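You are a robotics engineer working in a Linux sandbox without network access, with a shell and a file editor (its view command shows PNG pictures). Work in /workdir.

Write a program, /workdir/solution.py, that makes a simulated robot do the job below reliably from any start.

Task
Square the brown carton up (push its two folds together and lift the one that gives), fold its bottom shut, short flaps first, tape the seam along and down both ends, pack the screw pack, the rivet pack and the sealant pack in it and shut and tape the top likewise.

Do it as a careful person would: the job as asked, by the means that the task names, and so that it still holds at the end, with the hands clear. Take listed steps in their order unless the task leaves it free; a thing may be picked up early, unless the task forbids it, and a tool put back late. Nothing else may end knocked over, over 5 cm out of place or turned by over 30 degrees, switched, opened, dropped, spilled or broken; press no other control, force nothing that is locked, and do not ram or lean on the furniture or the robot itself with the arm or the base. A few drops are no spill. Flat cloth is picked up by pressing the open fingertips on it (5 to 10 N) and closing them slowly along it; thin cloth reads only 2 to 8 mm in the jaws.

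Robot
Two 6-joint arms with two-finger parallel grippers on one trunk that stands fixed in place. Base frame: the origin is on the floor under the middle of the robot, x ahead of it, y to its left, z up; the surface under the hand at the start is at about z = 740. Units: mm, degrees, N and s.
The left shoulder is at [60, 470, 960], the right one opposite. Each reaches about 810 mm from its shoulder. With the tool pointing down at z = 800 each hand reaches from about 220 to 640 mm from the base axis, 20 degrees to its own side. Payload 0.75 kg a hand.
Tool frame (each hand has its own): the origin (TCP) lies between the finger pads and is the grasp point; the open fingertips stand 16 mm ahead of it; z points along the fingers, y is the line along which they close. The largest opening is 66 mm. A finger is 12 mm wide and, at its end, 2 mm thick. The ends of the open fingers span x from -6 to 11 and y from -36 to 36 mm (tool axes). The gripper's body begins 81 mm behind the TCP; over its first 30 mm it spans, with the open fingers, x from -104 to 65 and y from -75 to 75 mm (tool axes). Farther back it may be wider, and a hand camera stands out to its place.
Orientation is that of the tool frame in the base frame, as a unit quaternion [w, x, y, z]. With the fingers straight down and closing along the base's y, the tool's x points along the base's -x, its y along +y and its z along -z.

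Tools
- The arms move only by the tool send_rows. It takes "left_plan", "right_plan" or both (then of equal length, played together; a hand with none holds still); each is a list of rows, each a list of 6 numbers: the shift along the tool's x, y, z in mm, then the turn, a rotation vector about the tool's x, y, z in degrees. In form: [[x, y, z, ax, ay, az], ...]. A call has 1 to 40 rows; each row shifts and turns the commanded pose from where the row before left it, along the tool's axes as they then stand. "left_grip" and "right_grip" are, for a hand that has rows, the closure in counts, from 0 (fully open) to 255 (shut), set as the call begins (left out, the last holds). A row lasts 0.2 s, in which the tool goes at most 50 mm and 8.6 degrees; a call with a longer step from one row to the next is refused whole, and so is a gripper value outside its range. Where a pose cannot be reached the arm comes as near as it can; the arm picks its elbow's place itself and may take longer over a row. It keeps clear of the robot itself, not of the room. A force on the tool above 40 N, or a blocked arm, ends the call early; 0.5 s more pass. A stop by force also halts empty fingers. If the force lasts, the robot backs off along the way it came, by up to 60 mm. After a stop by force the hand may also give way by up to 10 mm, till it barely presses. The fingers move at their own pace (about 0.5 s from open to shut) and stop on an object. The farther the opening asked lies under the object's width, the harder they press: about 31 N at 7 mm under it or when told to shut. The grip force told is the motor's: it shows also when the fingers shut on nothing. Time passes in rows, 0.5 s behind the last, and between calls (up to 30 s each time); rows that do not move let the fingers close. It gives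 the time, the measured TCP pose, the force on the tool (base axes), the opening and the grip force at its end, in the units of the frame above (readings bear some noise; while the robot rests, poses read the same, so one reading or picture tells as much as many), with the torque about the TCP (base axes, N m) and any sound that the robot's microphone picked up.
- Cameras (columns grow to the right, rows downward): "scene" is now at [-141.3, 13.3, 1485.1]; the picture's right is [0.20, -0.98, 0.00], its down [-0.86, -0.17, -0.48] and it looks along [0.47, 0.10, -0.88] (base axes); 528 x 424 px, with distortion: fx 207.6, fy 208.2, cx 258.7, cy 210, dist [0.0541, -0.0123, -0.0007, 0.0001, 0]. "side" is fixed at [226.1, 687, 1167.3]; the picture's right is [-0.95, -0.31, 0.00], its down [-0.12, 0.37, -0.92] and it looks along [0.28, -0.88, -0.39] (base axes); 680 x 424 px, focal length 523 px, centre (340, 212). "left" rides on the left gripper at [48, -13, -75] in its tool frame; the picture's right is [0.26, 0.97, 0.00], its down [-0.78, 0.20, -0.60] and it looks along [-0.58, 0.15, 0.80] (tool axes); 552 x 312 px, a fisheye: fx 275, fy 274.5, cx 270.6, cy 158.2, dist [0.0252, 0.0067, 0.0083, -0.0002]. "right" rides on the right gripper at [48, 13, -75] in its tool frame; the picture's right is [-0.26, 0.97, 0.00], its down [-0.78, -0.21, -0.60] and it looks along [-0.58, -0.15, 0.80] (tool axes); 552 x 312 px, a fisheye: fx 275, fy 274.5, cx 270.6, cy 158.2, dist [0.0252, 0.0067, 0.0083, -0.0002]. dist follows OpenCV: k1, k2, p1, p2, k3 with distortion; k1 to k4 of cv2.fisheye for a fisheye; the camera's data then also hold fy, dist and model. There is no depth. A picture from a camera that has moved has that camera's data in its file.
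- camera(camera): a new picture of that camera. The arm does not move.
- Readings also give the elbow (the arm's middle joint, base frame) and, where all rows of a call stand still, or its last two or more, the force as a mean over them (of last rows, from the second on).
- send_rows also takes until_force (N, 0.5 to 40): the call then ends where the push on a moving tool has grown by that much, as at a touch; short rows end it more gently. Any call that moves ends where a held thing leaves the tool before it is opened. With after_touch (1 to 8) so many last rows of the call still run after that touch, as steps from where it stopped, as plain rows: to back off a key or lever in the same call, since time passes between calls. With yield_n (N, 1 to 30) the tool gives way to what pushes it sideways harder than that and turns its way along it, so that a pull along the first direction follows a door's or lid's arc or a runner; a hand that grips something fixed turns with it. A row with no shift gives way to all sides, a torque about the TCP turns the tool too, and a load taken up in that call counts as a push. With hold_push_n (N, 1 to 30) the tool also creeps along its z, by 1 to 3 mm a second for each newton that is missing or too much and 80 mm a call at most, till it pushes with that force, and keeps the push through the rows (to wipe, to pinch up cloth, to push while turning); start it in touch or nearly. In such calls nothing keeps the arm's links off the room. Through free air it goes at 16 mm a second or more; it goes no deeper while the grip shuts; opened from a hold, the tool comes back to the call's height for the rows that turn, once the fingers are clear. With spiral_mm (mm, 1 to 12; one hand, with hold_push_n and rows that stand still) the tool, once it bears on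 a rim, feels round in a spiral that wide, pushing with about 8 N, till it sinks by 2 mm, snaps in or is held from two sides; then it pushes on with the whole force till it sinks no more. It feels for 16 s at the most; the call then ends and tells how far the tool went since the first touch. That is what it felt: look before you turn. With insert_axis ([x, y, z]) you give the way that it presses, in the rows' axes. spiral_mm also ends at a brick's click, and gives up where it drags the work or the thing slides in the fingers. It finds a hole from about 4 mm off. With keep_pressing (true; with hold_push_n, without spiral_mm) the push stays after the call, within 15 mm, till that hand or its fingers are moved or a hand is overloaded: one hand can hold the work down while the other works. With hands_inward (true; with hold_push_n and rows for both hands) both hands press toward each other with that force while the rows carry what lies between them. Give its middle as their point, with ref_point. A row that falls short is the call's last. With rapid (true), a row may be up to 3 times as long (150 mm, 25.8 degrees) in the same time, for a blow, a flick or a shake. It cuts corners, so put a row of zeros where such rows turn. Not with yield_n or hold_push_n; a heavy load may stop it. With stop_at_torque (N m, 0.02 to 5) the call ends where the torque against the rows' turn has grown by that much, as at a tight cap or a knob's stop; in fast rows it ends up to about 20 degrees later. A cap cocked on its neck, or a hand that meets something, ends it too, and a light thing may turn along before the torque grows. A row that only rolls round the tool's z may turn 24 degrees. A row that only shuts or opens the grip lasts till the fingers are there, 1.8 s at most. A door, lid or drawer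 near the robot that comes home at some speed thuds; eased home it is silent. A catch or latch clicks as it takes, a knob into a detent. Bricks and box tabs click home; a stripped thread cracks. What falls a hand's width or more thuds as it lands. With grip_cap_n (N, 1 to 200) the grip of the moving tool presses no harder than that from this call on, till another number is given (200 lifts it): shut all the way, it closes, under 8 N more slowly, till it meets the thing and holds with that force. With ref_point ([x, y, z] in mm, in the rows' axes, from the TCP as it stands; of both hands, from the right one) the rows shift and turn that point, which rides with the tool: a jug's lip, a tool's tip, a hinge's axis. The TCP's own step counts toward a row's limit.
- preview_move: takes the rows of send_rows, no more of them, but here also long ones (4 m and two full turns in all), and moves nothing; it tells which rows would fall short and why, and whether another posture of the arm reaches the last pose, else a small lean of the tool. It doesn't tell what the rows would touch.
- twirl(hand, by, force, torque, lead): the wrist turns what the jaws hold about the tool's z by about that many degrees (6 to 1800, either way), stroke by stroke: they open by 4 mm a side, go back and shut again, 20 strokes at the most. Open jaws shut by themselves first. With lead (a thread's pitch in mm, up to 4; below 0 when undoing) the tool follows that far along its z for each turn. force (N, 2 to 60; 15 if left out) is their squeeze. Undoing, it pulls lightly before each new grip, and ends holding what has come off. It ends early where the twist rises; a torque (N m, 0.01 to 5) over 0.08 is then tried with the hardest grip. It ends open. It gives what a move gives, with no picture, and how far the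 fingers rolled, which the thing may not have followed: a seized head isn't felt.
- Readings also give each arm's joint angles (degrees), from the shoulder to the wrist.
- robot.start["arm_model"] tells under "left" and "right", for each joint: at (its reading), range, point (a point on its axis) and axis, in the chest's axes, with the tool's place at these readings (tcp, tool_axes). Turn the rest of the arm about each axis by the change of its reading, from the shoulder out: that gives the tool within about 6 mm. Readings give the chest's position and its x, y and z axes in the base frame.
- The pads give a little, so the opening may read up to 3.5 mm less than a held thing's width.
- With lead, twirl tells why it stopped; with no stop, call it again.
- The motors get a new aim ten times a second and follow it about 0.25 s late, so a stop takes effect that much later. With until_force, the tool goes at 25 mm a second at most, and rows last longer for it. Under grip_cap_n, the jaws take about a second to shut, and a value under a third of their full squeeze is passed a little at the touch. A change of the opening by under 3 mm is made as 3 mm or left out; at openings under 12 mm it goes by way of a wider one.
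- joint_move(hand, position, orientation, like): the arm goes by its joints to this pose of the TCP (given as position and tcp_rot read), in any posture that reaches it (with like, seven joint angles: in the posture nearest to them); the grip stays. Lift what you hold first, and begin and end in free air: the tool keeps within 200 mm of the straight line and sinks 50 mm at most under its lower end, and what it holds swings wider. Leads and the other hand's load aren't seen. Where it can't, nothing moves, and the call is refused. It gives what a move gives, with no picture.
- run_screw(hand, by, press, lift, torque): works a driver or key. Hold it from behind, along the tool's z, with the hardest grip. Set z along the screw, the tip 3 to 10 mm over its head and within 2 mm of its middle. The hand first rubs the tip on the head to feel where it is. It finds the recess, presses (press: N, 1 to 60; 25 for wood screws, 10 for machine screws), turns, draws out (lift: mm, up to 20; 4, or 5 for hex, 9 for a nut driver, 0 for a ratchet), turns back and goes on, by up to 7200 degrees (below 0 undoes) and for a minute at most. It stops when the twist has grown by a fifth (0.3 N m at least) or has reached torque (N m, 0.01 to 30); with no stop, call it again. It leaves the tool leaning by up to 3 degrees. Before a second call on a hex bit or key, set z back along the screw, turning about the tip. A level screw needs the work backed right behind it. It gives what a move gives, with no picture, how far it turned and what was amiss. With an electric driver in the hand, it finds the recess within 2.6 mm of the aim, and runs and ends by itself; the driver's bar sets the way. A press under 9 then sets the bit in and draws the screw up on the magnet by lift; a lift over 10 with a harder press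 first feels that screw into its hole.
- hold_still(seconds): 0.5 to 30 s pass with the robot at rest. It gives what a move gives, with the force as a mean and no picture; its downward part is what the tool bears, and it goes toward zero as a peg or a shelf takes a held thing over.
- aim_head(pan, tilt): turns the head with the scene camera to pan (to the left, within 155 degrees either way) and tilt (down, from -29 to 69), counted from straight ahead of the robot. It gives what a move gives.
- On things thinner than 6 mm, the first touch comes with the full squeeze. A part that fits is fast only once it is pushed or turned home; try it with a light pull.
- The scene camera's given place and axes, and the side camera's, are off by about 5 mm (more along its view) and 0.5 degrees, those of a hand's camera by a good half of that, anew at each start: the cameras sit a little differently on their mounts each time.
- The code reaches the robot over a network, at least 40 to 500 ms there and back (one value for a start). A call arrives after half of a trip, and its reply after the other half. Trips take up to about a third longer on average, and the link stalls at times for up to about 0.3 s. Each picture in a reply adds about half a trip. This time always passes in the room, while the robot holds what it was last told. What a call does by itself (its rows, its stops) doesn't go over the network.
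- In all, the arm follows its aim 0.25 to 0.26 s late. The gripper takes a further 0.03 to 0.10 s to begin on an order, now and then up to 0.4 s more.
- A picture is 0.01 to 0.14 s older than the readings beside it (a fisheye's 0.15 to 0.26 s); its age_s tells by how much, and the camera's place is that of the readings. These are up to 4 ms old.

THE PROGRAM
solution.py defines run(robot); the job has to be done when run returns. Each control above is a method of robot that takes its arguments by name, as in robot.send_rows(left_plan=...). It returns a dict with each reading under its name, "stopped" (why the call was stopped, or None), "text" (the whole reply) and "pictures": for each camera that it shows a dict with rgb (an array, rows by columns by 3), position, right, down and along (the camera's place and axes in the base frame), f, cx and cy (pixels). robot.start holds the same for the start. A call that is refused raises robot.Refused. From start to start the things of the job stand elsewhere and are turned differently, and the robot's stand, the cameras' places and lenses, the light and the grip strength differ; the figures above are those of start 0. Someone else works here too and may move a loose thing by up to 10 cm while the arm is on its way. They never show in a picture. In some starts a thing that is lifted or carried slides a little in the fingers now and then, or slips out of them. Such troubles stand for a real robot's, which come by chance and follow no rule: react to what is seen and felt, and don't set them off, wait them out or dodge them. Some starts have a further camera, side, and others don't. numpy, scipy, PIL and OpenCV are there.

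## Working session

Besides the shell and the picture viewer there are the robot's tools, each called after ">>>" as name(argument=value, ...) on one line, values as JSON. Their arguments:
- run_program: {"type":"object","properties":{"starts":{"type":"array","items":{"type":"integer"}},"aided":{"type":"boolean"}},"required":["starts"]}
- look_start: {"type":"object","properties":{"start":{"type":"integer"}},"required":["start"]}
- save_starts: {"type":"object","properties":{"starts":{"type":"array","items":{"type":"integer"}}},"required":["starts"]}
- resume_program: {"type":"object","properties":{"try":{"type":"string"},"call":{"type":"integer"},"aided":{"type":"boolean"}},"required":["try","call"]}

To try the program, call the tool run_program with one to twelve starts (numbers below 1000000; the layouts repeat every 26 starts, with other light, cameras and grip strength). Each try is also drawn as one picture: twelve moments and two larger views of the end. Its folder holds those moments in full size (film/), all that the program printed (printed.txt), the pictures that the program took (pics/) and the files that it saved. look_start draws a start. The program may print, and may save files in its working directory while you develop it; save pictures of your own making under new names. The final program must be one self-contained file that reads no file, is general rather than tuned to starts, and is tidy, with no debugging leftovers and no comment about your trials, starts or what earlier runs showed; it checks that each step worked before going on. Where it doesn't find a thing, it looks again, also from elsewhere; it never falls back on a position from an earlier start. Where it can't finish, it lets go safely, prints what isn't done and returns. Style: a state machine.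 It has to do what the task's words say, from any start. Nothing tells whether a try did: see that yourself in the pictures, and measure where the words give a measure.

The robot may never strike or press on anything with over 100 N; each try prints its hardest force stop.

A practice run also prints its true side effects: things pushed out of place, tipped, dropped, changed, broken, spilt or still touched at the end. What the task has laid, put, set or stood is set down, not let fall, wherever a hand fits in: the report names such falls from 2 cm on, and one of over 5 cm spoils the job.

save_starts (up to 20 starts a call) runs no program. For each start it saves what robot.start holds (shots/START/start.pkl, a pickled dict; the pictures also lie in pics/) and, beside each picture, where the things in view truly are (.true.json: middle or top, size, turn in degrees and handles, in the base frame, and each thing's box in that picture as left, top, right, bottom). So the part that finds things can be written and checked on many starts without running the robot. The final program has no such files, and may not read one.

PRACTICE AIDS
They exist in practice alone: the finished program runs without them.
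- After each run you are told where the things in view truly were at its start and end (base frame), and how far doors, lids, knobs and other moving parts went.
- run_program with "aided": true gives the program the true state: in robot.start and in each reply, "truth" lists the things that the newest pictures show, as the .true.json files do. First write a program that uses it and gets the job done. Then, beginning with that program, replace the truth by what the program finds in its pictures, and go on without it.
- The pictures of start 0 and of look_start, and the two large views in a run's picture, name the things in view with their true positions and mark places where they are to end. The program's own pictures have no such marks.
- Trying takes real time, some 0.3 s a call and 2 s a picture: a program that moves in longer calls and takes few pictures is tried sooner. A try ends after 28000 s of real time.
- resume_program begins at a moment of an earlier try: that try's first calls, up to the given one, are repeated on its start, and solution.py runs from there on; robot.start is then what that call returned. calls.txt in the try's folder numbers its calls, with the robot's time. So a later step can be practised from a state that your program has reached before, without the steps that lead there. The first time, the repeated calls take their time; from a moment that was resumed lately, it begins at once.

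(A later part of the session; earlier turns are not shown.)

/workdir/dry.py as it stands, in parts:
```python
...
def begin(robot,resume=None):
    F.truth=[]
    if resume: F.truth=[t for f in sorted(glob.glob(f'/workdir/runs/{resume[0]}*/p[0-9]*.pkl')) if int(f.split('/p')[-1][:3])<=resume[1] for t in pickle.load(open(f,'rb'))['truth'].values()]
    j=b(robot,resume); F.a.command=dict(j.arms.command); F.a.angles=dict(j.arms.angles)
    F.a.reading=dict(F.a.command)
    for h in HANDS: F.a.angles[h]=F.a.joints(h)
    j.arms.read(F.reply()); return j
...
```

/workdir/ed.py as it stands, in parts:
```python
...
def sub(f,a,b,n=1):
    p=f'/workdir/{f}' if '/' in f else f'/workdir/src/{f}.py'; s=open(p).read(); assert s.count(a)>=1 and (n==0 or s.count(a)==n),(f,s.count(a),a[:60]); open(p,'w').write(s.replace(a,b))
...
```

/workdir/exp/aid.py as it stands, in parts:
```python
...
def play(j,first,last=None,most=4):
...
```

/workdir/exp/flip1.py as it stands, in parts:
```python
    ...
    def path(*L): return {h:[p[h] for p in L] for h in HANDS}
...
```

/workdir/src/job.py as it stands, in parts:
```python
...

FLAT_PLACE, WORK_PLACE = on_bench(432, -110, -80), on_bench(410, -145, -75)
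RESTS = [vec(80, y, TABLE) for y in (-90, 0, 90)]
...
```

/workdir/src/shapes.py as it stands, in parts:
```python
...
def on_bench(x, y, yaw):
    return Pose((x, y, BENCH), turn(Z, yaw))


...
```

```bash
cd /workdir && cat src/view.py src/fit.py && cat exp/dev.py
```

```text
# ---------------------------------------------------------------- cameras

def without_cast(rgb):
    """A picture with its nearly grey parts made grey."""
    tints = (rgb / rgb.mean(2, keepdims=True))[(np.ptp(np.log(rgb), axis=2) < 0.22) & (rgb.mean(2) > 40)]
    return rgb / np.median(tints, axis=0) if len(tints) else rgb


class View:
    """A picture with the camera that took it."""

    def __init__(self, picture):
        self.rgb = np.asarray(picture["rgb"], np.uint8)
        R = np.column_stack([picture["right"], picture["down"], picture["along"]])
        self.pose = Pose(picture["position"], Rotation.from_matrix(R).as_matrix())
        self.focal = vec(picture["f"], picture.get("fy", picture["f"]))
        self.centre = vec(picture["cx"], picture["cy"])
        self.fisheye = picture.get("model") == "fisheye"
        self.dist = np.array(list(picture.get("dist", [])) + [0.0] * 5)[:5]
        self.smooth = without_cast(cv2.GaussianBlur(self.rgb.astype(np.float32), (0, 0), 0.7) + 4)
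        logs = np.log(self.smooth)
        self.red, self.yellow = logs[..., 0] - logs[..., 1], logs[..., 1] - logs[..., 2]
        self.brown, self.off_brown = 0.55 * self.red + 0.83 * self.yellow, 0.83 * self.red - 0.55 * self.yellow
        self.light = self.smooth.max(2) / np.float32(np.percentile(self.smooth, 85))
        self.hues = np.dstack([3 * np.diff(self.smooth), self.smooth.mean(2)]) / self.smooth.mean()
        brownish = ramp(self.brown, 0.66, 0.58) * ramp(np.abs(self.off_brown), 0.08, 0.05) * ramp(self.light, 0.15, 0.25)
        self.card, self.card_in_glare = brownish * ramp(self.brown, 0.21, 0.29), brownish * ramp(self.brown, 0.11, 0.17)
        self.dark = cv2.morphologyEx(((self.light < 0.55) & (self.brown < 0.25)).astype(np.float32), cv2.MORPH_OPEN,
                                     np.ones((5, 5)))
        self.hidden = np.zeros(self.light.shape, np.float32)

    def project(self, points):
        c = (np.asarray(points, float) - self.pose.p) @ self.pose.R
        k = self.dist
        if self.fisheye:
            r = np.maximum(np.hypot(c[..., 0], c[..., 1]), 1e-9)
            t = np.arctan2(r, c[..., 2])
            s = t * (1 + k[0] * t ** 2 + k[1] * t ** 4 + k[2] * t ** 6 + k[3] * t ** 8) / r
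            return c[..., :2] * s[..., None] * self.focal + self.centre
        depth = np.maximum(c[..., 2], 1e-3)
        x, y = c[..., 0] / depth, c[..., 1] / depth
        r2 = np.minimum(x * x + y * y, 4.0)
        s = 1 + k[0] * r2 + k[1] * r2 ** 2 + k[4] * r2 ** 3
        u = x * s + 2 * k[2] * x * y + k[3] * (r2 + 2 * x * x)
        v = y * s + k[2] * (r2 + 2 * y * y) + 2 * k[3] * x * y
        return np.stack([u, v], -1) * self.focal + self.centre

    def scale(self, point):
        """Pixels per millimetre at a point."""
        offset = point - self.pose.p
        return self.focal[0] / (np.linalg.norm(offset) if self.fisheye else max(offset @ self.pose.R[:, 2], 50))

    def hide(self, balls):
        """Marks the pixels that the robot's own parts, given as balls, may hide."""
        for centre, radius in balls:
            cv2.circle(self.hidden, self.project(centre).round().astype(int).tolist(), int(radius * self.scale(centre) + 1), 1, -1)

    def rays(self, pixels):
        pixels = np.asarray(pixels, float)
        K = np.array([[self.focal[0], 0, self.centre[0]], [0, self.focal[1], self.centre[1]], [0, 0, 1]])
        flat = pixels.reshape(-1, 1, 2)
        n = cv2.fisheye.undistortPoints(flat, K, self.dist[:4]) if self.fisheye else cv2.undistortPoints(flat, K, self.dist)
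        d = np.concatenate([n.reshape(-1, 2), np.ones((len(flat), 1))], 1) @ self.pose.R.T
        return (d / np.linalg.norm(d, axis=1, keepdims=True)).reshape(pixels.shape[:-1] + (3,))

    def at_height(self, pixels, z):
        d = self.rays(pixels)
        return self.pose.p + d * ((z - self.pose.p[2]) / d[..., 2])[..., None]

    def ground_map(self, image, pose, half, cell):
        """An image of this view laid out on the x-y plane of a pose: rows along x, columns along y."""
        x, y = np.meshgrid(*(np.arange(-h, h + cell / 2, cell) for h in half), indexing="ij")
        return sample(image, self.project(pose @ np.stack([x, y, 0 * x], -1)))


def sample(image, pixels, outside=0):
    pixels = np.asarray(pixels, np.float32)
    grid = pixels if pixels.ndim == 3 else pixels[None]
    values = cv2.remap(image, grid[..., 0], grid[..., 1], cv2.INTER_LINEAR, borderValue=outside)
    return values if pixels.ndim == 3 else values[0]


def ramp(value, zero, one):
    return np.clip((value - zero) / (one - zero), 0, 1)
# ---------------------------------------------------------------- fitting solid things to pictures

def silhouette(view, solids):
    """How many of some convex solids, each given by its corners, cover each pixel; two at the most."""
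    blank = np.zeros(view.light.shape, np.uint8)
    hulls = [cv2.convexHull((16 * view.project(corners)).astype(np.int32)) for corners in solids]
    return np.minimum(sum(cv2.fillConvexPoly(blank.copy(), hull, 1, shift=4) for hull in hulls), 2)


class Fit:
    """Fits a thing to the pixels of its colour. `solids` gives its convex parts for the numbers x, y, yaw and maybe more."""

    def __init__(self, view, colour, solids):
        self.view, self.colour, self.solids = view, colour.astype(np.float32), solids

    def slide(self, numbers, reach):
        """The best place within some millimetres for the silhouette as it is, and its score."""
        view, solids = self.view, self.solids(*numbers)
        cover, middle = silhouette(view, solids), np.concatenate(solids).mean(0)
        around = cv2.distanceTransform((cover == 0).astype(np.uint8), cv2.DIST_L2, 3) < 20 * view.scale(middle)
        (u, v, w, h), r = cv2.boundingRect(around.astype(np.uint8)), int(reach * view.scale(middle))
        if not w:
            return 0.0, numbers
        evidence = np.pad((self.colour - 0.4) * (1 - view.hidden), r)[v:v + h + 2 * r, u:u + w + 2 * r]
        pattern = np.where(cover > 0, cover, -1.5 * around)[v:v + h, u:u + w].astype(np.float32)
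        _, score, _, corner = cv2.minMaxLoc(cv2.matchTemplate(evidence, pattern, cv2.TM_CCORR))
        shift = view.at_height(view.project(middle) + corner - r, middle[2]) - middle
        return score, np.r_[numbers[:2] + shift[:2], numbers[2:]]

    def search(self, guesses, reach):
        rough = sorted((self.slide(vec(*guess), reach) for guess in guesses), key=lambda found: -found[0])
        return max((self.slide(numbers, 15) for _, numbers in rough[:20]), key=lambda found: found[0])[1]

    def rim(self, numbers):
        """Unhidden points of the silhouette's rim, as weights of the solids' corners, with their pixels and outward normals."""
        view, solids = self.view, self.solids(*numbers)
        corners, first, weights, normals = np.concatenate(solids), 0, [], []
        pixels, one = view.project(corners), np.eye(len(corners))
        for solid in solids:
            hull = first + cv2.convexHull(pixels[first:first + len(solid)].astype(np.float32), returnPoints=False).ravel()
            for a, b in zip(hull, np.roll(hull, -1)):
                du, dv = pixels[b] - pixels[a]
                count = int(np.hypot(du, dv) / 2.5)
                weights += [one[a] + (k + 0.5) / count * (one[b] - one[a]) for k in range(count)]
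                normals += [unit((dv, -du)) for _ in range(count)]
            first += len(solid)
        weights, normals = np.array(weights), np.array(normals)
        pixels = view.project(weights @ corners)
        covered = sample(silhouette(view, solids), pixels + (1.5 + 3 * view.scale(corners[0])) * normals) > 0
        free = ~covered & (sample(view.hidden, pixels + 2 * normals, 1) + sample(view.hidden, pixels - 2 * normals, 1) < 0.5)
        return weights[free], pixels[free], normals[free]

    def refine(self, numbers, spread):
        """The numbers with which the rim lies on the colour's border, and the share of the rim that then does."""
        view, start, share = self.view, numbers, 0.0
        near = 1 + view.scale(self.solids(*numbers)[0][0])
        for reach in near * vec(5, 3, 2, 2):
            weights, pixels, normals = self.rim(numbers)
            if len(pixels) < 10:
                return numbers, 0.0
            scan = Scan(pixels, normals, reach)
            at_border = ramp(np.maximum(scan(self.colour, -2), scan(self.colour, -3.5)) - scan(self.colour, 2.5), 0.1, 0.5)
            step = np.linalg.norm(scan(view.hues, 0.75) - scan(view.hues, -0.75), axis=2)
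            i, found, normals = scan.best(np.sqrt(step) * at_border * (scan(view.hidden, 2) < 0.5), 0.25)
            errors = lambda n: ((view.project(weights[i] @ np.concatenate(self.solids(*n))) - found) * normals).sum(1)
            numbers = least_squares(lambda n: np.r_[errors(n) * 3 / reach, (n - start) / spread], numbers, loss="cauchy", x_scale=spread, max_nfev=8).x
            share = (np.abs(errors(numbers)) < near).sum() / len(pixels)
        return numbers, share


def colour_of(name, view, place):
    """How much each pixel has the colour of a pack or of the gun's red parts, judged against what lies around a place."""
    def around(image, percent):
        return np.percentile(np.r_[0, (values := view.ground_map(image * (1 - view.hidden), place, (160, 160), 5))[values != 0]], percent)

    if name == GUN:
        return ramp(view.red - view.yellow, 0.3, 0.6)
    if name == "rivet pack":
        return ramp(view.yellow - 1.5 * view.red, 0.15, 0.5) * ramp(view.red, -0.05, 0.05)
    if name == "screw pack":
        return ramp(around(view.brown, 50) - view.brown, 0.12, 0.35) * ramp(view.light, 0.15, 0.3)
    white = view.light * (np.abs(view.brown) < 0.22)
    dim, bright = around(white, (50, 98))
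    return ramp(white, 0.8 * dim + 0.2 * bright, 0.45 * dim + 0.55 * bright + 1e-3)


def coloured_parts(name, pose):
    if name == GUN:
        handle = np.concatenate([CORNERS * half for half in ((64, 11.5, 11.4), (64, 7.5, 15.4))]) + (-86.7, -18, 0)
        return [pose @ handle, pose @ [(36.5 + 37 * cosd(a), 9.7 + 37 * sind(a), 24.5) for a in range(0, 360, 15)]]
    corners = pack_block(name, pose).corners()
    return [corners, corners[1::2]]


def find_thing(view, name, guess, reach, yaws):
    """Pose of a pack or the gun near a guess, on the same level, and how well it fits."""
    level = lambda x, y, yaw: Pose((x, y, guess.p[2]), turn(Z, yaw))
    fit = Fit(view, colour_of(name, view, guess), lambda *numbers: coloured_parts(name, level(*numbers)))
    numbers = vec(*guess.p[:2], yaw_of(guess))
    for far in (reach, 20):
        numbers = fit.search([(*numbers[:2], yaw_of(guess) + yaw) for yaw in yaws], far)
    numbers, share = fit.refine(numbers, vec(20, 20, 10))
    return level(*numbers), share


def find_carton(view, guess, reach, yaws=(0,), corners=(0,)):
    """The carton near a guess, with its flaps as in that, and how well it fits."""
    shape = lambda x, y, yaw, corner=guess.corner: guess.but(place=on_bench(x, y, yaw), corner=corner)
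    fit = Fit(view, view.card_in_glare, lambda *numbers: [panel.corners() for panel in shape(*numbers).panels()])
    count = 3 + (len(corners) > 1)
    numbers = fit.search([(*guess.place.p[:2], yaw_of(guess.place) + yaw, guess.corner + corner)[:count] for yaw in yaws for corner in corners], reach)
    numbers, share = fit.refine(numbers, vec(20, 20, 8, 10)[:count])
    return shape(*numbers), share


def support(view, carton):
    """By how many pixels of a carton's silhouette those that look like cardboard outnumber the others."""
    covered = silhouette(view, [panel.corners() for panel in carton.panels()]) > 0
    return ((2 * view.card_in_glare - 1) * (1 - view.hidden))[covered].sum()
# loads the sources into one namespace
import sys, pickle, json, os, glob
ORDER=open('/workdir/src/ORDER').read().split()
for _n in ORDER: exec(compile(open(f'/workdir/src/{_n}.py').read(),f'/workdir/src/{_n}.py','exec'))
np.set_printoptions(precision=1,suppress=True,linewidth=200)
def log(*a):
    with open('log.txt','a') as f: print(*a,file=f)
def short(n): return ''.join('K' if w=='back' else w[0] for w in n.split())
class Proxy:
    """counts and logs the calls, keeps pictures with the calibrated state"""
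    def __init__(s,robot): s.r=robot; s.start=robot.start; s.Refused=robot.Refused; s.n=0; s.job=None; s.seen={}; s.quiet=False; s.ex=[]; s.clock=0
    def __getattr__(s,name):
        def call(**kw):
            r=getattr(s.r,name)(**kw); s.n+=1; j=s.job
            if name=='camera':
                c=kw['camera']; p=r['pictures'][c]; T=r.get('truth') or []
                T={t['name'].replace('brown carton ',''):t for t in (T['things'] if isinstance(T,dict) else T)}; s.seen.update(T)
                cv2.imwrite(f'p{s.n:03d}_{c}.png',np.asarray(p['rgb'])[:,:,::-1])
                pickle.dump(dict(pic=p,truth=T,cam=c,at={h:j.arms.at(h) for h in HANDS},q={h:j.arms.joints(h) for h in HANDS},w=j.arms.width,state=state(j)[0]),open(f'p{s.n:03d}_{c}.pkl','wb'))
            elif name=='send_rows':
                s.seen={}; s.clock=r['clock']
                s.ex+=[l.replace('the force on the tool ','').split('; the comm')[0].replace('approached as far as the arm can','').replace(' (1 is at the shoulder)','').replace('(the readings are from after the stop)','') for l in r['text'].split('\n') if not l.startswith(('clock','left_','right_','chest','head','left joints','right joints','stops so far'))]
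            return r
        return call
def ints(v): return '['+' '.join(str(int(round(x))) for x in v)+']'
_move=Arms.move
def _logged(a,*p,**k):
    P=a.robot; P.ex=[]; ok=_move(a,*p,**k); o=f"#{P.n} t{P.clock:.0f}"
    for h in HANDS:
        if h in k or h in (k.get('grip') or {}):
            T,G=a.at(h),a.aim(h); o+=f" {h[0].upper()}{ints(T.p)} e{ints(T.p-G.p)} a{np.linalg.norm(rotvec(G.R.T@T.R)):.0f} F{ints(a.force[h])} w{a.width[h]:.0f}"
            if ok: open('joints2.txt','a').write(json.dumps([h,P.n,a.goal[h].tolist(),a.joints(h).tolist(),a.give[h].tolist(),a.drift[h].tolist(),a.force[h].tolist()])+'\n')
    if any(P.ex) or not P.quiet: log(o,*P.ex)
    return ok
Arms.move=_logged
def state(j): return {k:v for k,v in j.__dict__.items() if k not in('robot','arms')},{k:v for k,v in j.arms.__dict__.items() if k in('zero','command','angles','goal','give','drift','unsettled','friction')}
def begin(robot,resume=None):
    P=Proxy(robot); j=Job(P); P.job=j
    if resume:
        P.n,(a,b)=pickle.load(open(glob.glob(f'/workdir/runs/{resume[0]}*/ck_{resume[1]}.pkl')[0],'rb')); j.__dict__.update(a); j.arms.__dict__.update(b)
        if 'goal' not in b:
            for h in HANDS: j.arms.goal[h]=min(postures(h,b['command'][h]),key=lambda q:np.abs(q-b.get('angles',j.arms.angles)[h]).sum())+b['zero'][h]
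    return j
def mark(j,name=''):
    j.arms.read(j.robot.hold_still(seconds=0.5)); pickle.dump((j.robot.n,state(j)),open(f'ck_{j.robot.n}.pkl','wb')); log('== checkpoint',j.robot.n,name)
def peek(j,*cams):
    for c in dict.fromkeys(c if c!='side' or c in j.robot.start['pictures'] else 'scene' for c in cams): j.robot.camera(camera=c)
    tell(j)
def tell(j):
    o=f'   truth@{j.robot.n}:'
    for n,t in sorted(j.robot.seen.items()):
        if 'now' in t and (abs(t['now'])>2.5 and short(n)!='Kw'): o+=f" {short(n)}={t['now']:.0f}"
        elif n in('brown carton','red tape gun'): o+=f" [{n.split()[-1]} {' '.join(str(int(x)) for x in t['centre'])} y{t['yaw']:.0f} t{t['tilt']:.0f}]"
    log(o)
def load(f):
    d=pickle.load(open(f,'rb')); v=View(d['pic']); c=d['cam']; s=d['state']
    if c=='scene': v.pose=nudge(v.pose,s['scene_error'])
    elif c!='side': v.pose=d['at'][c]@s['mount'][c]
    if c=='scene':
        for h in HANDS: v.hide(arm_balls(h,d['q'][h],d['w'][h]))
    elif c!='side': v.hidden[:]=~in_clear_view(np.indices(v.hidden.shape)[::-1].transpose(1,2,0))
    return v,d
def aim_cam(j,hand,eye,at,nod=8,near=None):
    best=None
    for roll in range(0,360,10):
        T=Pose(eye,axes(vec(*at)-eye,x=turn(Z,roll)@X))@MOUNT[hand].inv(); T=T.about(vec(*eye),T.R[:,1],-nod)
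        q=j.arms.solve(hand,T,PARK,margin=8)
        if q is None or q[4]<15: continue
        c=np.abs(q-PARK).sum()-T.p[2]
        if best is None or c<best[0]: best=(c,q)
    return best[1]
def true_box(j,cam='scene'):
    "frame of the standing carton from the truth: centre on the bench, x along the seam to the right; and the wall angle"
    peek(j,cam); S=j.robot.seen; f=vec(*S['brown carton']['centre'])-3*X; yaw=S['brown carton']['yaw']
    th=next((S[k]['now'] for k in('left wall','right wall') if k in S),90)
    return on_bench(*f[:2],yaw)@Pose((0,86.8,0)),th

def true_top(j,cam='scene'):
    "frame of the upper opening from the truth (standing carton, either end up)"
    peek(j,cam); S=j.robot.seen; c={k:vec(*S[n]['centre']) for k,n in dict(f='brown carton',K='back wall',l='left wall',r='right wall').items() if n in S}
    m=(c['f']+c['K'])/2 if 'K' in c and 'f' in c else (c['l']+c['r'])/2
    yaw=wrap(S['brown carton']['yaw']+80,180)-80
    return on_bench(*(m+getattr(j,'off',-3*X))[:2],yaw)+(183.2 if m[2]>830 else 99)*Z
```

```bash
cd /workdir && cat dry.py ed.py brief.py exp/region.py exp/geo.py lg.sh
```

```text
#!/usr/bin/env python3
# kinematic dry run of solution.py: prints the joint angles after each move with -v
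import sys,os,runpy; sys.path.insert(0,'/workdir/exp'); os.makedirs('/tmp/dry',exist_ok=True); os.chdir('/tmp/dry'); open('log.txt','w')
import dev; from dev import *
class Fake:
    Refused=KeyError; least=3
    def __init__(s):
        s.start=pickle.load(open('/workdir/shots/75/start.pkl' if os.path.exists('/workdir/shots/75') else '/workdir/shots/23/start.pkl','rb')); s.a=Arms(s); s.t=0
    def reply(s,**k):
        r=dict(s.start,text='heard rip',stopped=None,clock=s.t)
        for h in HANDS:
            c=s.a.command[h]; q=s.a.angles[h]
            r.update({h+'_position':c.p,h+'_tcp_rot':np.roll(Rotation.from_matrix(c.R).as_quat(),1),h+'_joint angles':np.insert(q,2,0),h+'_gripper_width':s.a.width[h]})
        return r
    def send_rows(s,**k):
        o=''; QQ={}
        for h in HANDS:
            if h+'_grip' in k: s.a.width[h]=max(s.least,66*(1-k[h+'_grip']/255))
            Q=[]
            for row in k.get(h+'_plan',[]):
                s.a.command[h]=nudge(s.a.command[h],row); s.a.reading[h]=s.a.command[h]; s.a.angles[h]=s.a.joints(h); Q.append(s.a.angles[h])
            if Q: QQ[h]=Q=np.array(Q); n=len(Q); o+=f' {h[0]} {s.a.command[h].p.round()} {Q[-1].round()} |J5|>{np.abs(Q[:,4]).min():.0f}'
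        s.t+=n*.2+.7; assert s.t<1500
        import geo
        best=min(geo.apart(*[geo.body(h,QQ[h][i] if h in QQ else s.a.angles[h],s.a.width[h]) for h in HANDS]) for i in range(n))
        if best[0]<25: print(f't{s.t:.0f} !! arms gap',*best)
        for h in QQ:
            P=np.concatenate([arm_points(h,q)[2]@hand_points(round(s.a.width[h])) for q in QQ[h]]); d=ROBOT_TABLE.distance(P)
            if d<15 or P[:,2].min()<745: print(f't{s.t:.0f} !! {h} table {d:.0f} lowest {P[:,2].min():.0f}')
        if '-v' in sys.argv: print(f't{s.t:.0f}',' '.join(o.replace('.','').split()))
        return s.reply()
    def camera(s,camera):
        r=s.reply(); r['pictures']=dict(r['pictures']); r['pictures'].setdefault(camera,r['pictures']['scene']); r['truth']=s.truth; return r
    def __getattr__(s,n): return s.reply
F=Fake(); b=dev.begin
def begin(robot,resume=None):
    F.truth=[]
    if resume: F.truth=[t for f in sorted(glob.glob(f'/workdir/runs/{resume[0]}*/p[0-9]*.pkl')) if int(f.split('/p')[-1][:3])<=resume[1] for t in pickle.load(open(f,'rb'))['truth'].values()]
    j=b(robot,resume); F.a.command=dict(j.arms.command); F.a.angles=dict(j.arms.angles)
    F.a.reading=dict(F.a.command)
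    for h in HANDS: F.a.angles[h]=F.a.joints(h)
    j.arms.read(F.reply()); return j
dev.begin=begin
runpy.run_path('/workdir/solution.py')['run'](F); print('dry ok, time',round(F.t))
# small helpers for editing the sources
import re
def sub(f,a,b,n=1):
    p=f'/workdir/{f}' if '/' in f else f'/workdir/src/{f}.py'; s=open(p).read(); assert s.count(a)>=1 and (n==0 or s.count(a)==n),(f,s.count(a),a[:60]); open(p,'w').write(s.replace(a,b))
def put(f,name,text):
    "replaces a function or method (with what follows it up to the next def on its level) by text"
    p=f'/workdir/src/{f}.py'; s=open(p).read(); m=re.search(rf'^( *)def {name}\(',s,re.M); ind=len(m.group(1))
    e=re.compile(rf'\n+(?= {{0,{ind}}}\S)|\n*\Z').search(s,m.end())
    open(p,'w').write(s[:m.start()]+text.strip('\n')+s[e.start():] if text.strip() else s[:m.start()].rstrip('\n')+s[e.start():])
#!/usr/bin/env python3
# one line per run: states passed, stops, the error at the end.  brief.py FIRST [LAST]
import sys,glob,re
a=int(sys.argv[1]); b=int(sys.argv[2]) if len(sys.argv)>2 else 9999
for d in sorted(glob.glob('/workdir/runs/*')):
    n=int(d.split('/')[-1][:3])
    if not a<=n<=b: continue
    try: L=open(d+'/log.txt').read().split('\n')
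    except Exception: print(d,'no log'); continue
    o=[]
    for l in L:
        if l.startswith('-- '): o.append(''.join(w[:3] for w in l[3:].split('_')))
        elif l.startswith('== checkpoint'): o[-1]+=':'+l.split()[2]
        elif l.startswith('#') and re.search('stop|thud|reach|left the|crack',l): o.append('<'+l.split()[0]+' '+','.join(sorted(set(re.findall('stop|thud|reach|left the|crack',l))))+'>')
        elif re.match(r'\w*\.?(Trouble|\w+Error)|!!',l): o.append('**'+l[:90]+'**')
    print(d.split('/')[-1],' '.join(o))
# for which places of the carton are the states' moves within reach
import sys,os; sys.path.insert(0,'/workdir/exp'); os.chdir('/tmp/dry')
from aid import *
class Fake:
    Refused=KeyError; start=pickle.load(open('/workdir/shots/75/start.pkl','rb'))
def move(a,step=35.,swing=7.,grip=None,wait=0,trim=None,**paths):
    l,e=a.plan({h:p if isinstance(p,list) else [p] for h,p in paths.items()},40,8,{}); a.goal.update(e[0]); a.width.update({h:max(w,3) for h,w in (grip or {}).items()}); a.heard='rip'; return True
Arms.move=move; Arms.joints=lambda a,h:a.goal[h] if hasattr(a,'goal') else PARK; Arms.settle=lambda *a:0; dev.peek=dev.inspect=lambda *a:0
def ok(states,shape,dx,dy,yaw,centre=False):
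    j=begin(Fake()); j.carton=Carton(on_bench(*(WORK_PLACE.p[:2]+(dx,dy)),yaw_of(WORK_PLACE)+yaw),**shape); j.seat=np.zeros(3)
    if not centre: j.centred=lambda:j.carton
    try:
        for s in states:
            if s=='tape': j.arms.goal['right']=j.arms.posture('right',propping_gun(90,0,140),LEVEL)
            getattr(j,s)()
    except Trouble as e: return str(e)[4].upper() if s==states[-1] else str(e)[4]
    return '.'
def table(states,shape,step=20,**k):
    print(states,shape,f'rows dx -/+{2*step}, columns dy, blocks yaw -8 0 8')
    for dx in range(-2*step,2*step+1,step): print('  '.join(''.join(ok(states,shape,dx,dy,yaw,**k) for dy in range(-3*step,3*step+1,step)) for yaw in (-8,0,8)))
if __name__=='__main__':
    table(['fold_long','keep_shut','tape'],{}); table(['fold_long','keep_shut','tape'],dict(lower=90)); table(['tip_over','set_upright'],{}); table(['centred'],{},40,centre=True)
# offline geometry: hand and carton models, clearances, drawing
import sys; sys.path.insert(0,'/workdir/exp')
from dev import *
import itertools
def hexa(a,b):
    "two rectangles (z,x0,x1,y0,y1)"
    return np.array([(x,y,r[0]) for r in (a,b) for x in r[1:3] for y in r[3:5]],float)
def boxp(P,h): return P@(np.array([(x,y,z) for z in(-1,1) for x in(-1,1) for y in(-1,1)])*vec(*h))
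EDGES=[(i,k) for i in range(8) for k in range(i) if bin(i^k).count('1')==1]
def hand_parts(hand,w):
    P={}; g=w/2
    for s,n in((1,'+'),(-1,'-')):
        r=[(16,-2,10,s*g,s*(g+2)),(-21,-14,17,s*(g+3.7),s*(g+15.5)),(-72,-24,26,s*(g+8),s*(g+34))]
        P['tip'+n]=hexa(r[0],r[1]); P['fing'+n]=hexa(r[1],r[2])
    P['rail']=hexa((-77,-30,30,-62,62),(-98,-32,32,-62,62))
    P['motor']=hexa((-98,-36,20,-22,22),(-135,-36,20,-22,22))
    P['d405']=boxp(Pose((-87.4,0,-115),turn(Y,25)),(21,21,13))
    P['arm405']=hexa((-112,-70,-36,-15,15),(-140,-80,-36,-15,15))
    P['eye']=boxp(MOUNT[hand]@Pose((0,0,-10)),(12,12,10))
    P['wrist']=hexa((-135,-25,25,-28,28),(-215,-25,25,-28,28))
    return P
def cloud(c,n=5):
    t=np.linspace(0,1,n); W=np.array([[(a if i&4 else 1-a)*(b if i&2 else 1-b)*(d if i&1 else 1-d) for i in range(8)] for a in t for b in t for d in t]); return W@c
def carton_parts(B,th=90,**fl):
    "B: centre of tube; x along long wall, y to the top flaps, z front->back wall. fl: lb rb fb Kb lt rt ft Kt flap angles"
    e=vec(cosd(th),0,sind(th)); n=vec(sind(th),0,-cosd(th)); P={}
    for k,c,al,out,L,piv in(('f',-85*e,X,-Z,120,50.4),('K',85*e,X,Z,120,50.4),('l',-120*X,e,-n,85,46.8),('r',120*X,e,n,85,46.8)):
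        W=Pose(c+1.8*out,np.column_stack([np.cross(Y,out),Y,out])); P[k+'w']=(B@W,vec(L,piv,1.8))
        for s,m in((-1,'b'),(1,'t')):
            P[k+m]=(B@W@Pose((0,s*piv,0),turn(X,-s*fl.get(k+m,0)))@Pose((0,s*43,0)),vec(L-3,43,1.8))
    return P
def sdf(pts,box):
    d=np.abs(box[0].inv()@pts)-box[1]; return np.linalg.norm(np.maximum(d,0),axis=1)+np.minimum(d.max(1),0)
def clear(hand,T,w,parts,lim=12,skip=()):
    o=[]
    for n,c in hand_parts(hand,w).items():
        if n.rstrip('+-') in skip: continue
        p=T@cloud(c,7); d,k=min([(sdf(p,b).min(),k) for k,b in parts.items()]+[(p[:,2].min()-740,'bench'),(sdf(p,(Pose((-300,0,800)),vec(500,900,33))).min(),'table')])
        if d<lim: o.append(f'{n}/{k}:{d:.0f}')
    return ' '.join(o)
def wire(img,v,c,col,k=1):
    for i,m in EDGES:
        P=c[i]+np.linspace(0,1,8)[:,None]*(c[m]-c[i]); ok=((P-v.pose.p)@v.pose.R[:,2])>5
        if ok.sum()>1: cv2.polylines(img,[((v.project(P[ok])+.5)*k*16-8).astype(np.int32)],False,col,1,cv2.LINE_AA,4)
def big(v,k,gamma=1): return cv2.resize((255*(v.rgb[:,:,::-1]/255.)**gamma).astype(np.uint8),None,fx=k,fy=k,interpolation=cv2.INTER_CUBIC)
def rect(v,P,x0,x1,y0,y1,k=4,grid=10):
    x,y=np.meshgrid(np.arange(x0,x1,1/k),np.arange(y1,y0,-1/k)); px=v.project(P@np.stack([x,y,0*x],-1)).astype(np.float32)
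    im=cv2.remap(np.ascontiguousarray(v.rgb[:,:,::-1]),px[...,0],px[...,1],cv2.INTER_CUBIC)
    for gx in range(int(np.ceil(x0/grid))*grid,x1,grid):
        for gy in range(int(np.ceil(y0/grid))*grid,y1,grid): cv2.circle(im,(int((gx-x0)*k),int((y1-gy)*k)),1,(0,255,0) if gx%50 or gy%50 else (255,0,255),-1)
        if gx%(2*grid)==0: cv2.putText(im,str(gx),(int((gx-x0)*k)-10,12),0,.4,(0,255,255))
    for gy in range(int(np.ceil(y0/grid/2))*2*grid,y1,2*grid): cv2.putText(im,str(gy),(0,int((y1-gy)*k)+4),0,.4,(0,255,255))
    return im
from scipy.spatial import ConvexHull
def gap(A,B,n=6):
    "least distance between two dicts of convex corner sets (approx)"
    best=(1e9,'')
    for a,ca in A.items():
        p=cloud(ca,n) if len(ca)==8 else ca
        for b,cb in B.items():
            if np.linalg.norm(ca.mean(0)-cb.mean(0))>260: continue
            E=ConvexHull(cb).equations; best=min(best,((p@E[:,:3].T+E[:,3]).max(1).min().round(),a+'/'+b))
    return best
def placed(hand,T,w): return {k:T@c for k,c in hand_parts(hand,w).items()}
ROLL0=vec(141.5,-51,0)
def true_gun(j,say=True):
    "gun pose (origin: truth centre) from the truth, assuming little turn about the tool's x"
    t=j.robot.seen['red tape gun']; T=j.arms.at('right'); c=vec(*t['centre'])-3*X; h=vec(*t['handles'][0])-3*X
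    s=np.sign((T.inv()@c)[0]+1e-9) if not hasattr(j,'eye') else j.eye
    def R(x): return T.R@turn(Z,x[1])@turn(X,x[2])@axes((sind(x[0]),0,-cosd(x[0])),y=-s*Y).T
    x=least_squares(lambda x:np.r_[R(x)@vec(-93.6,-17.9,0)-(h-c),np.degrees(np.arccos(R(x)[2,2]))-t['tilt'],x[2]*.3,x[1]*.03],[40,0,0]).x
    G=Pose(c,R(x))
    if say:
        o=f'      gun al,z,x {x.round()} tcp {(G.inv()@T.p).round()}'
        if hasattr(j,'H'): g=j.H.inv()@G; o+=f' roller {(g@ROLL0).round()} lean {np.degrees(np.arctan2(g.R[0,0],-g.R[2,0])):.0f} axis {(g.R[[0,2],2]*57).round()}'
        log(o)
    return G
_BODY={}
def body(h,q,w):
    "spheres for an arm: centres, radii, names"
    e,wr,T=arm_points(h,q); k=(h,round(w))
    if k not in _BODY:
        P=hand_parts(h,w); _BODY[k]=np.concatenate([cloud(c,3) for c in P.values()]),[n for n in P for _ in range(27)]
    P,N=_BODY[k]; f=wr+np.linspace(0,1,8)[:,None]*(e-wr)
    return np.r_[T@P,f],np.r_[np.zeros(len(P)),np.full(8,32)],N+['fore']*8
def apart(A,B):
    D=np.linalg.norm(A[0][:,None]-B[0],axis=2)-A[1][:,None]-B[1]; i,k=np.unravel_index(D.argmin(),D.shape); return round(D[i,k]),A[2][i]+'/'+B[2][k]
_G=np.array([(37+50*cosd(t),9+50*sind(t),z) for t in range(0,360,20) for z in(-25,0,25)]+[(x,-18,z) for x in range(-150,-20,20) for z in(-18,18)]+[(141,-51,z) for z in(-25,0,25)])
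def gunbody(G): return G@_G,np.full(len(_G),6),['gun']*len(_G)
#!/bin/bash
# lg.sh RUN from-pattern [to-pattern]: part of a run's log
sed -n "/$2/,/${3:-^NEVER}/p" $(ls -d /workdir/runs/$1*/ | tail -1)log.txt | sed 's/ *\[gun[^]]*t0\]//; s/^  */ /; s/== checkpoint/==/' | grep -v "^ truth@[0-9]*:$" | cut -c1-${W:-200}
```

```bash
cd /workdir && cp -r src src_bak11 && python3 - <<'E'
from ed import *
sub('job','on_bench(410, -145, -75)','on_bench(400, -158, -72)')
E
cat > solution.py <<'E'
import sys; sys.path.insert(0,'/workdir/exp')
from aid import *
def run(robot):
    j=begin(robot,('085_start31',132))
    play(j,'stand')
E
time ./dry.py; cat /tmp/dry/log.txt | grep -- '^--\|!!' | tr '\n' ' '
```

```text
t290 !! left table 11 lowest 769
t309 !! right table 13 lowest 846
t310 !! right table 13 lowest 846
t348 !! right table 11 lowest 844
t349 !! right table 12 lowest 845
t384 !! right table 10 lowest 843
t385 !! right table 10 lowest 843
dry ok, time 592
-- stand -- overfold -- fold_left -- fold_right -- fold_long -- keep_shut -- fetch_gun -- seat_gun -- tape -- return_gun -- check_seam -- tip_over -- set_upright -- pack -- pack -- pack -- fold_top -- fold_long -- keep_shut -- fetch_gun -- seat_gun -- tape -- return_gun -- check_seam !! DONE 
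real	0m11.788s
user	0m10.716s
sys	0m1.135s
```

```bash
cd /workdir && time python3 exp/region.py
```

```text
['fold_long', 'keep_shut', 'tape'] {} rows dx -/+40, columns dy, blocks yaw -8 0 8
.....RR  .......  .......
.....RR  .......  .......
L....RR  .......  l......
lLL.RRR  l......  l.rrrrr
llLLRRR  l.....r  rrrrrrr
['fold_long', 'keep_shut', 'tape'] {'lower': 90} rows dx -/+40, columns dy, blocks yaw -8 0 8
....RRR  ....llR  ....lll
L...RRR  ......R  ....lll
LL..RRR  ......R  .....ll
LLLLRRR  ......R  .....ll
LLLLLRR  LL....R  rrrrrrr
['tip_over', 'set_upright'] {} rows dx -/+40, columns dy, blocks yaw -8 0 8
.......  .......  rrr....
.......  .......  rrrr...
.......  r......  rrrr...
.......  r......  rrrrr..
.......  rr.....  rrrrrr.
['centred'] {} rows dx -/+80, columns dy, blocks yaw -8 0 8
.......  .......  .L.....
.......  .......  .......
.......  .......  .......
.......  .......  .......
.......  .......  .......
real	1m15.314s
user	1m15.112s
sys	0m0.090s
```

```bash
cd /workdir && cp whole.py solution.py && cat solution.py
```

```text
import sys; sys.path.insert(0,'/workdir/exp')
from aid import *
def run(robot):
    j=begin(robot)
    play(j,'survey')
```

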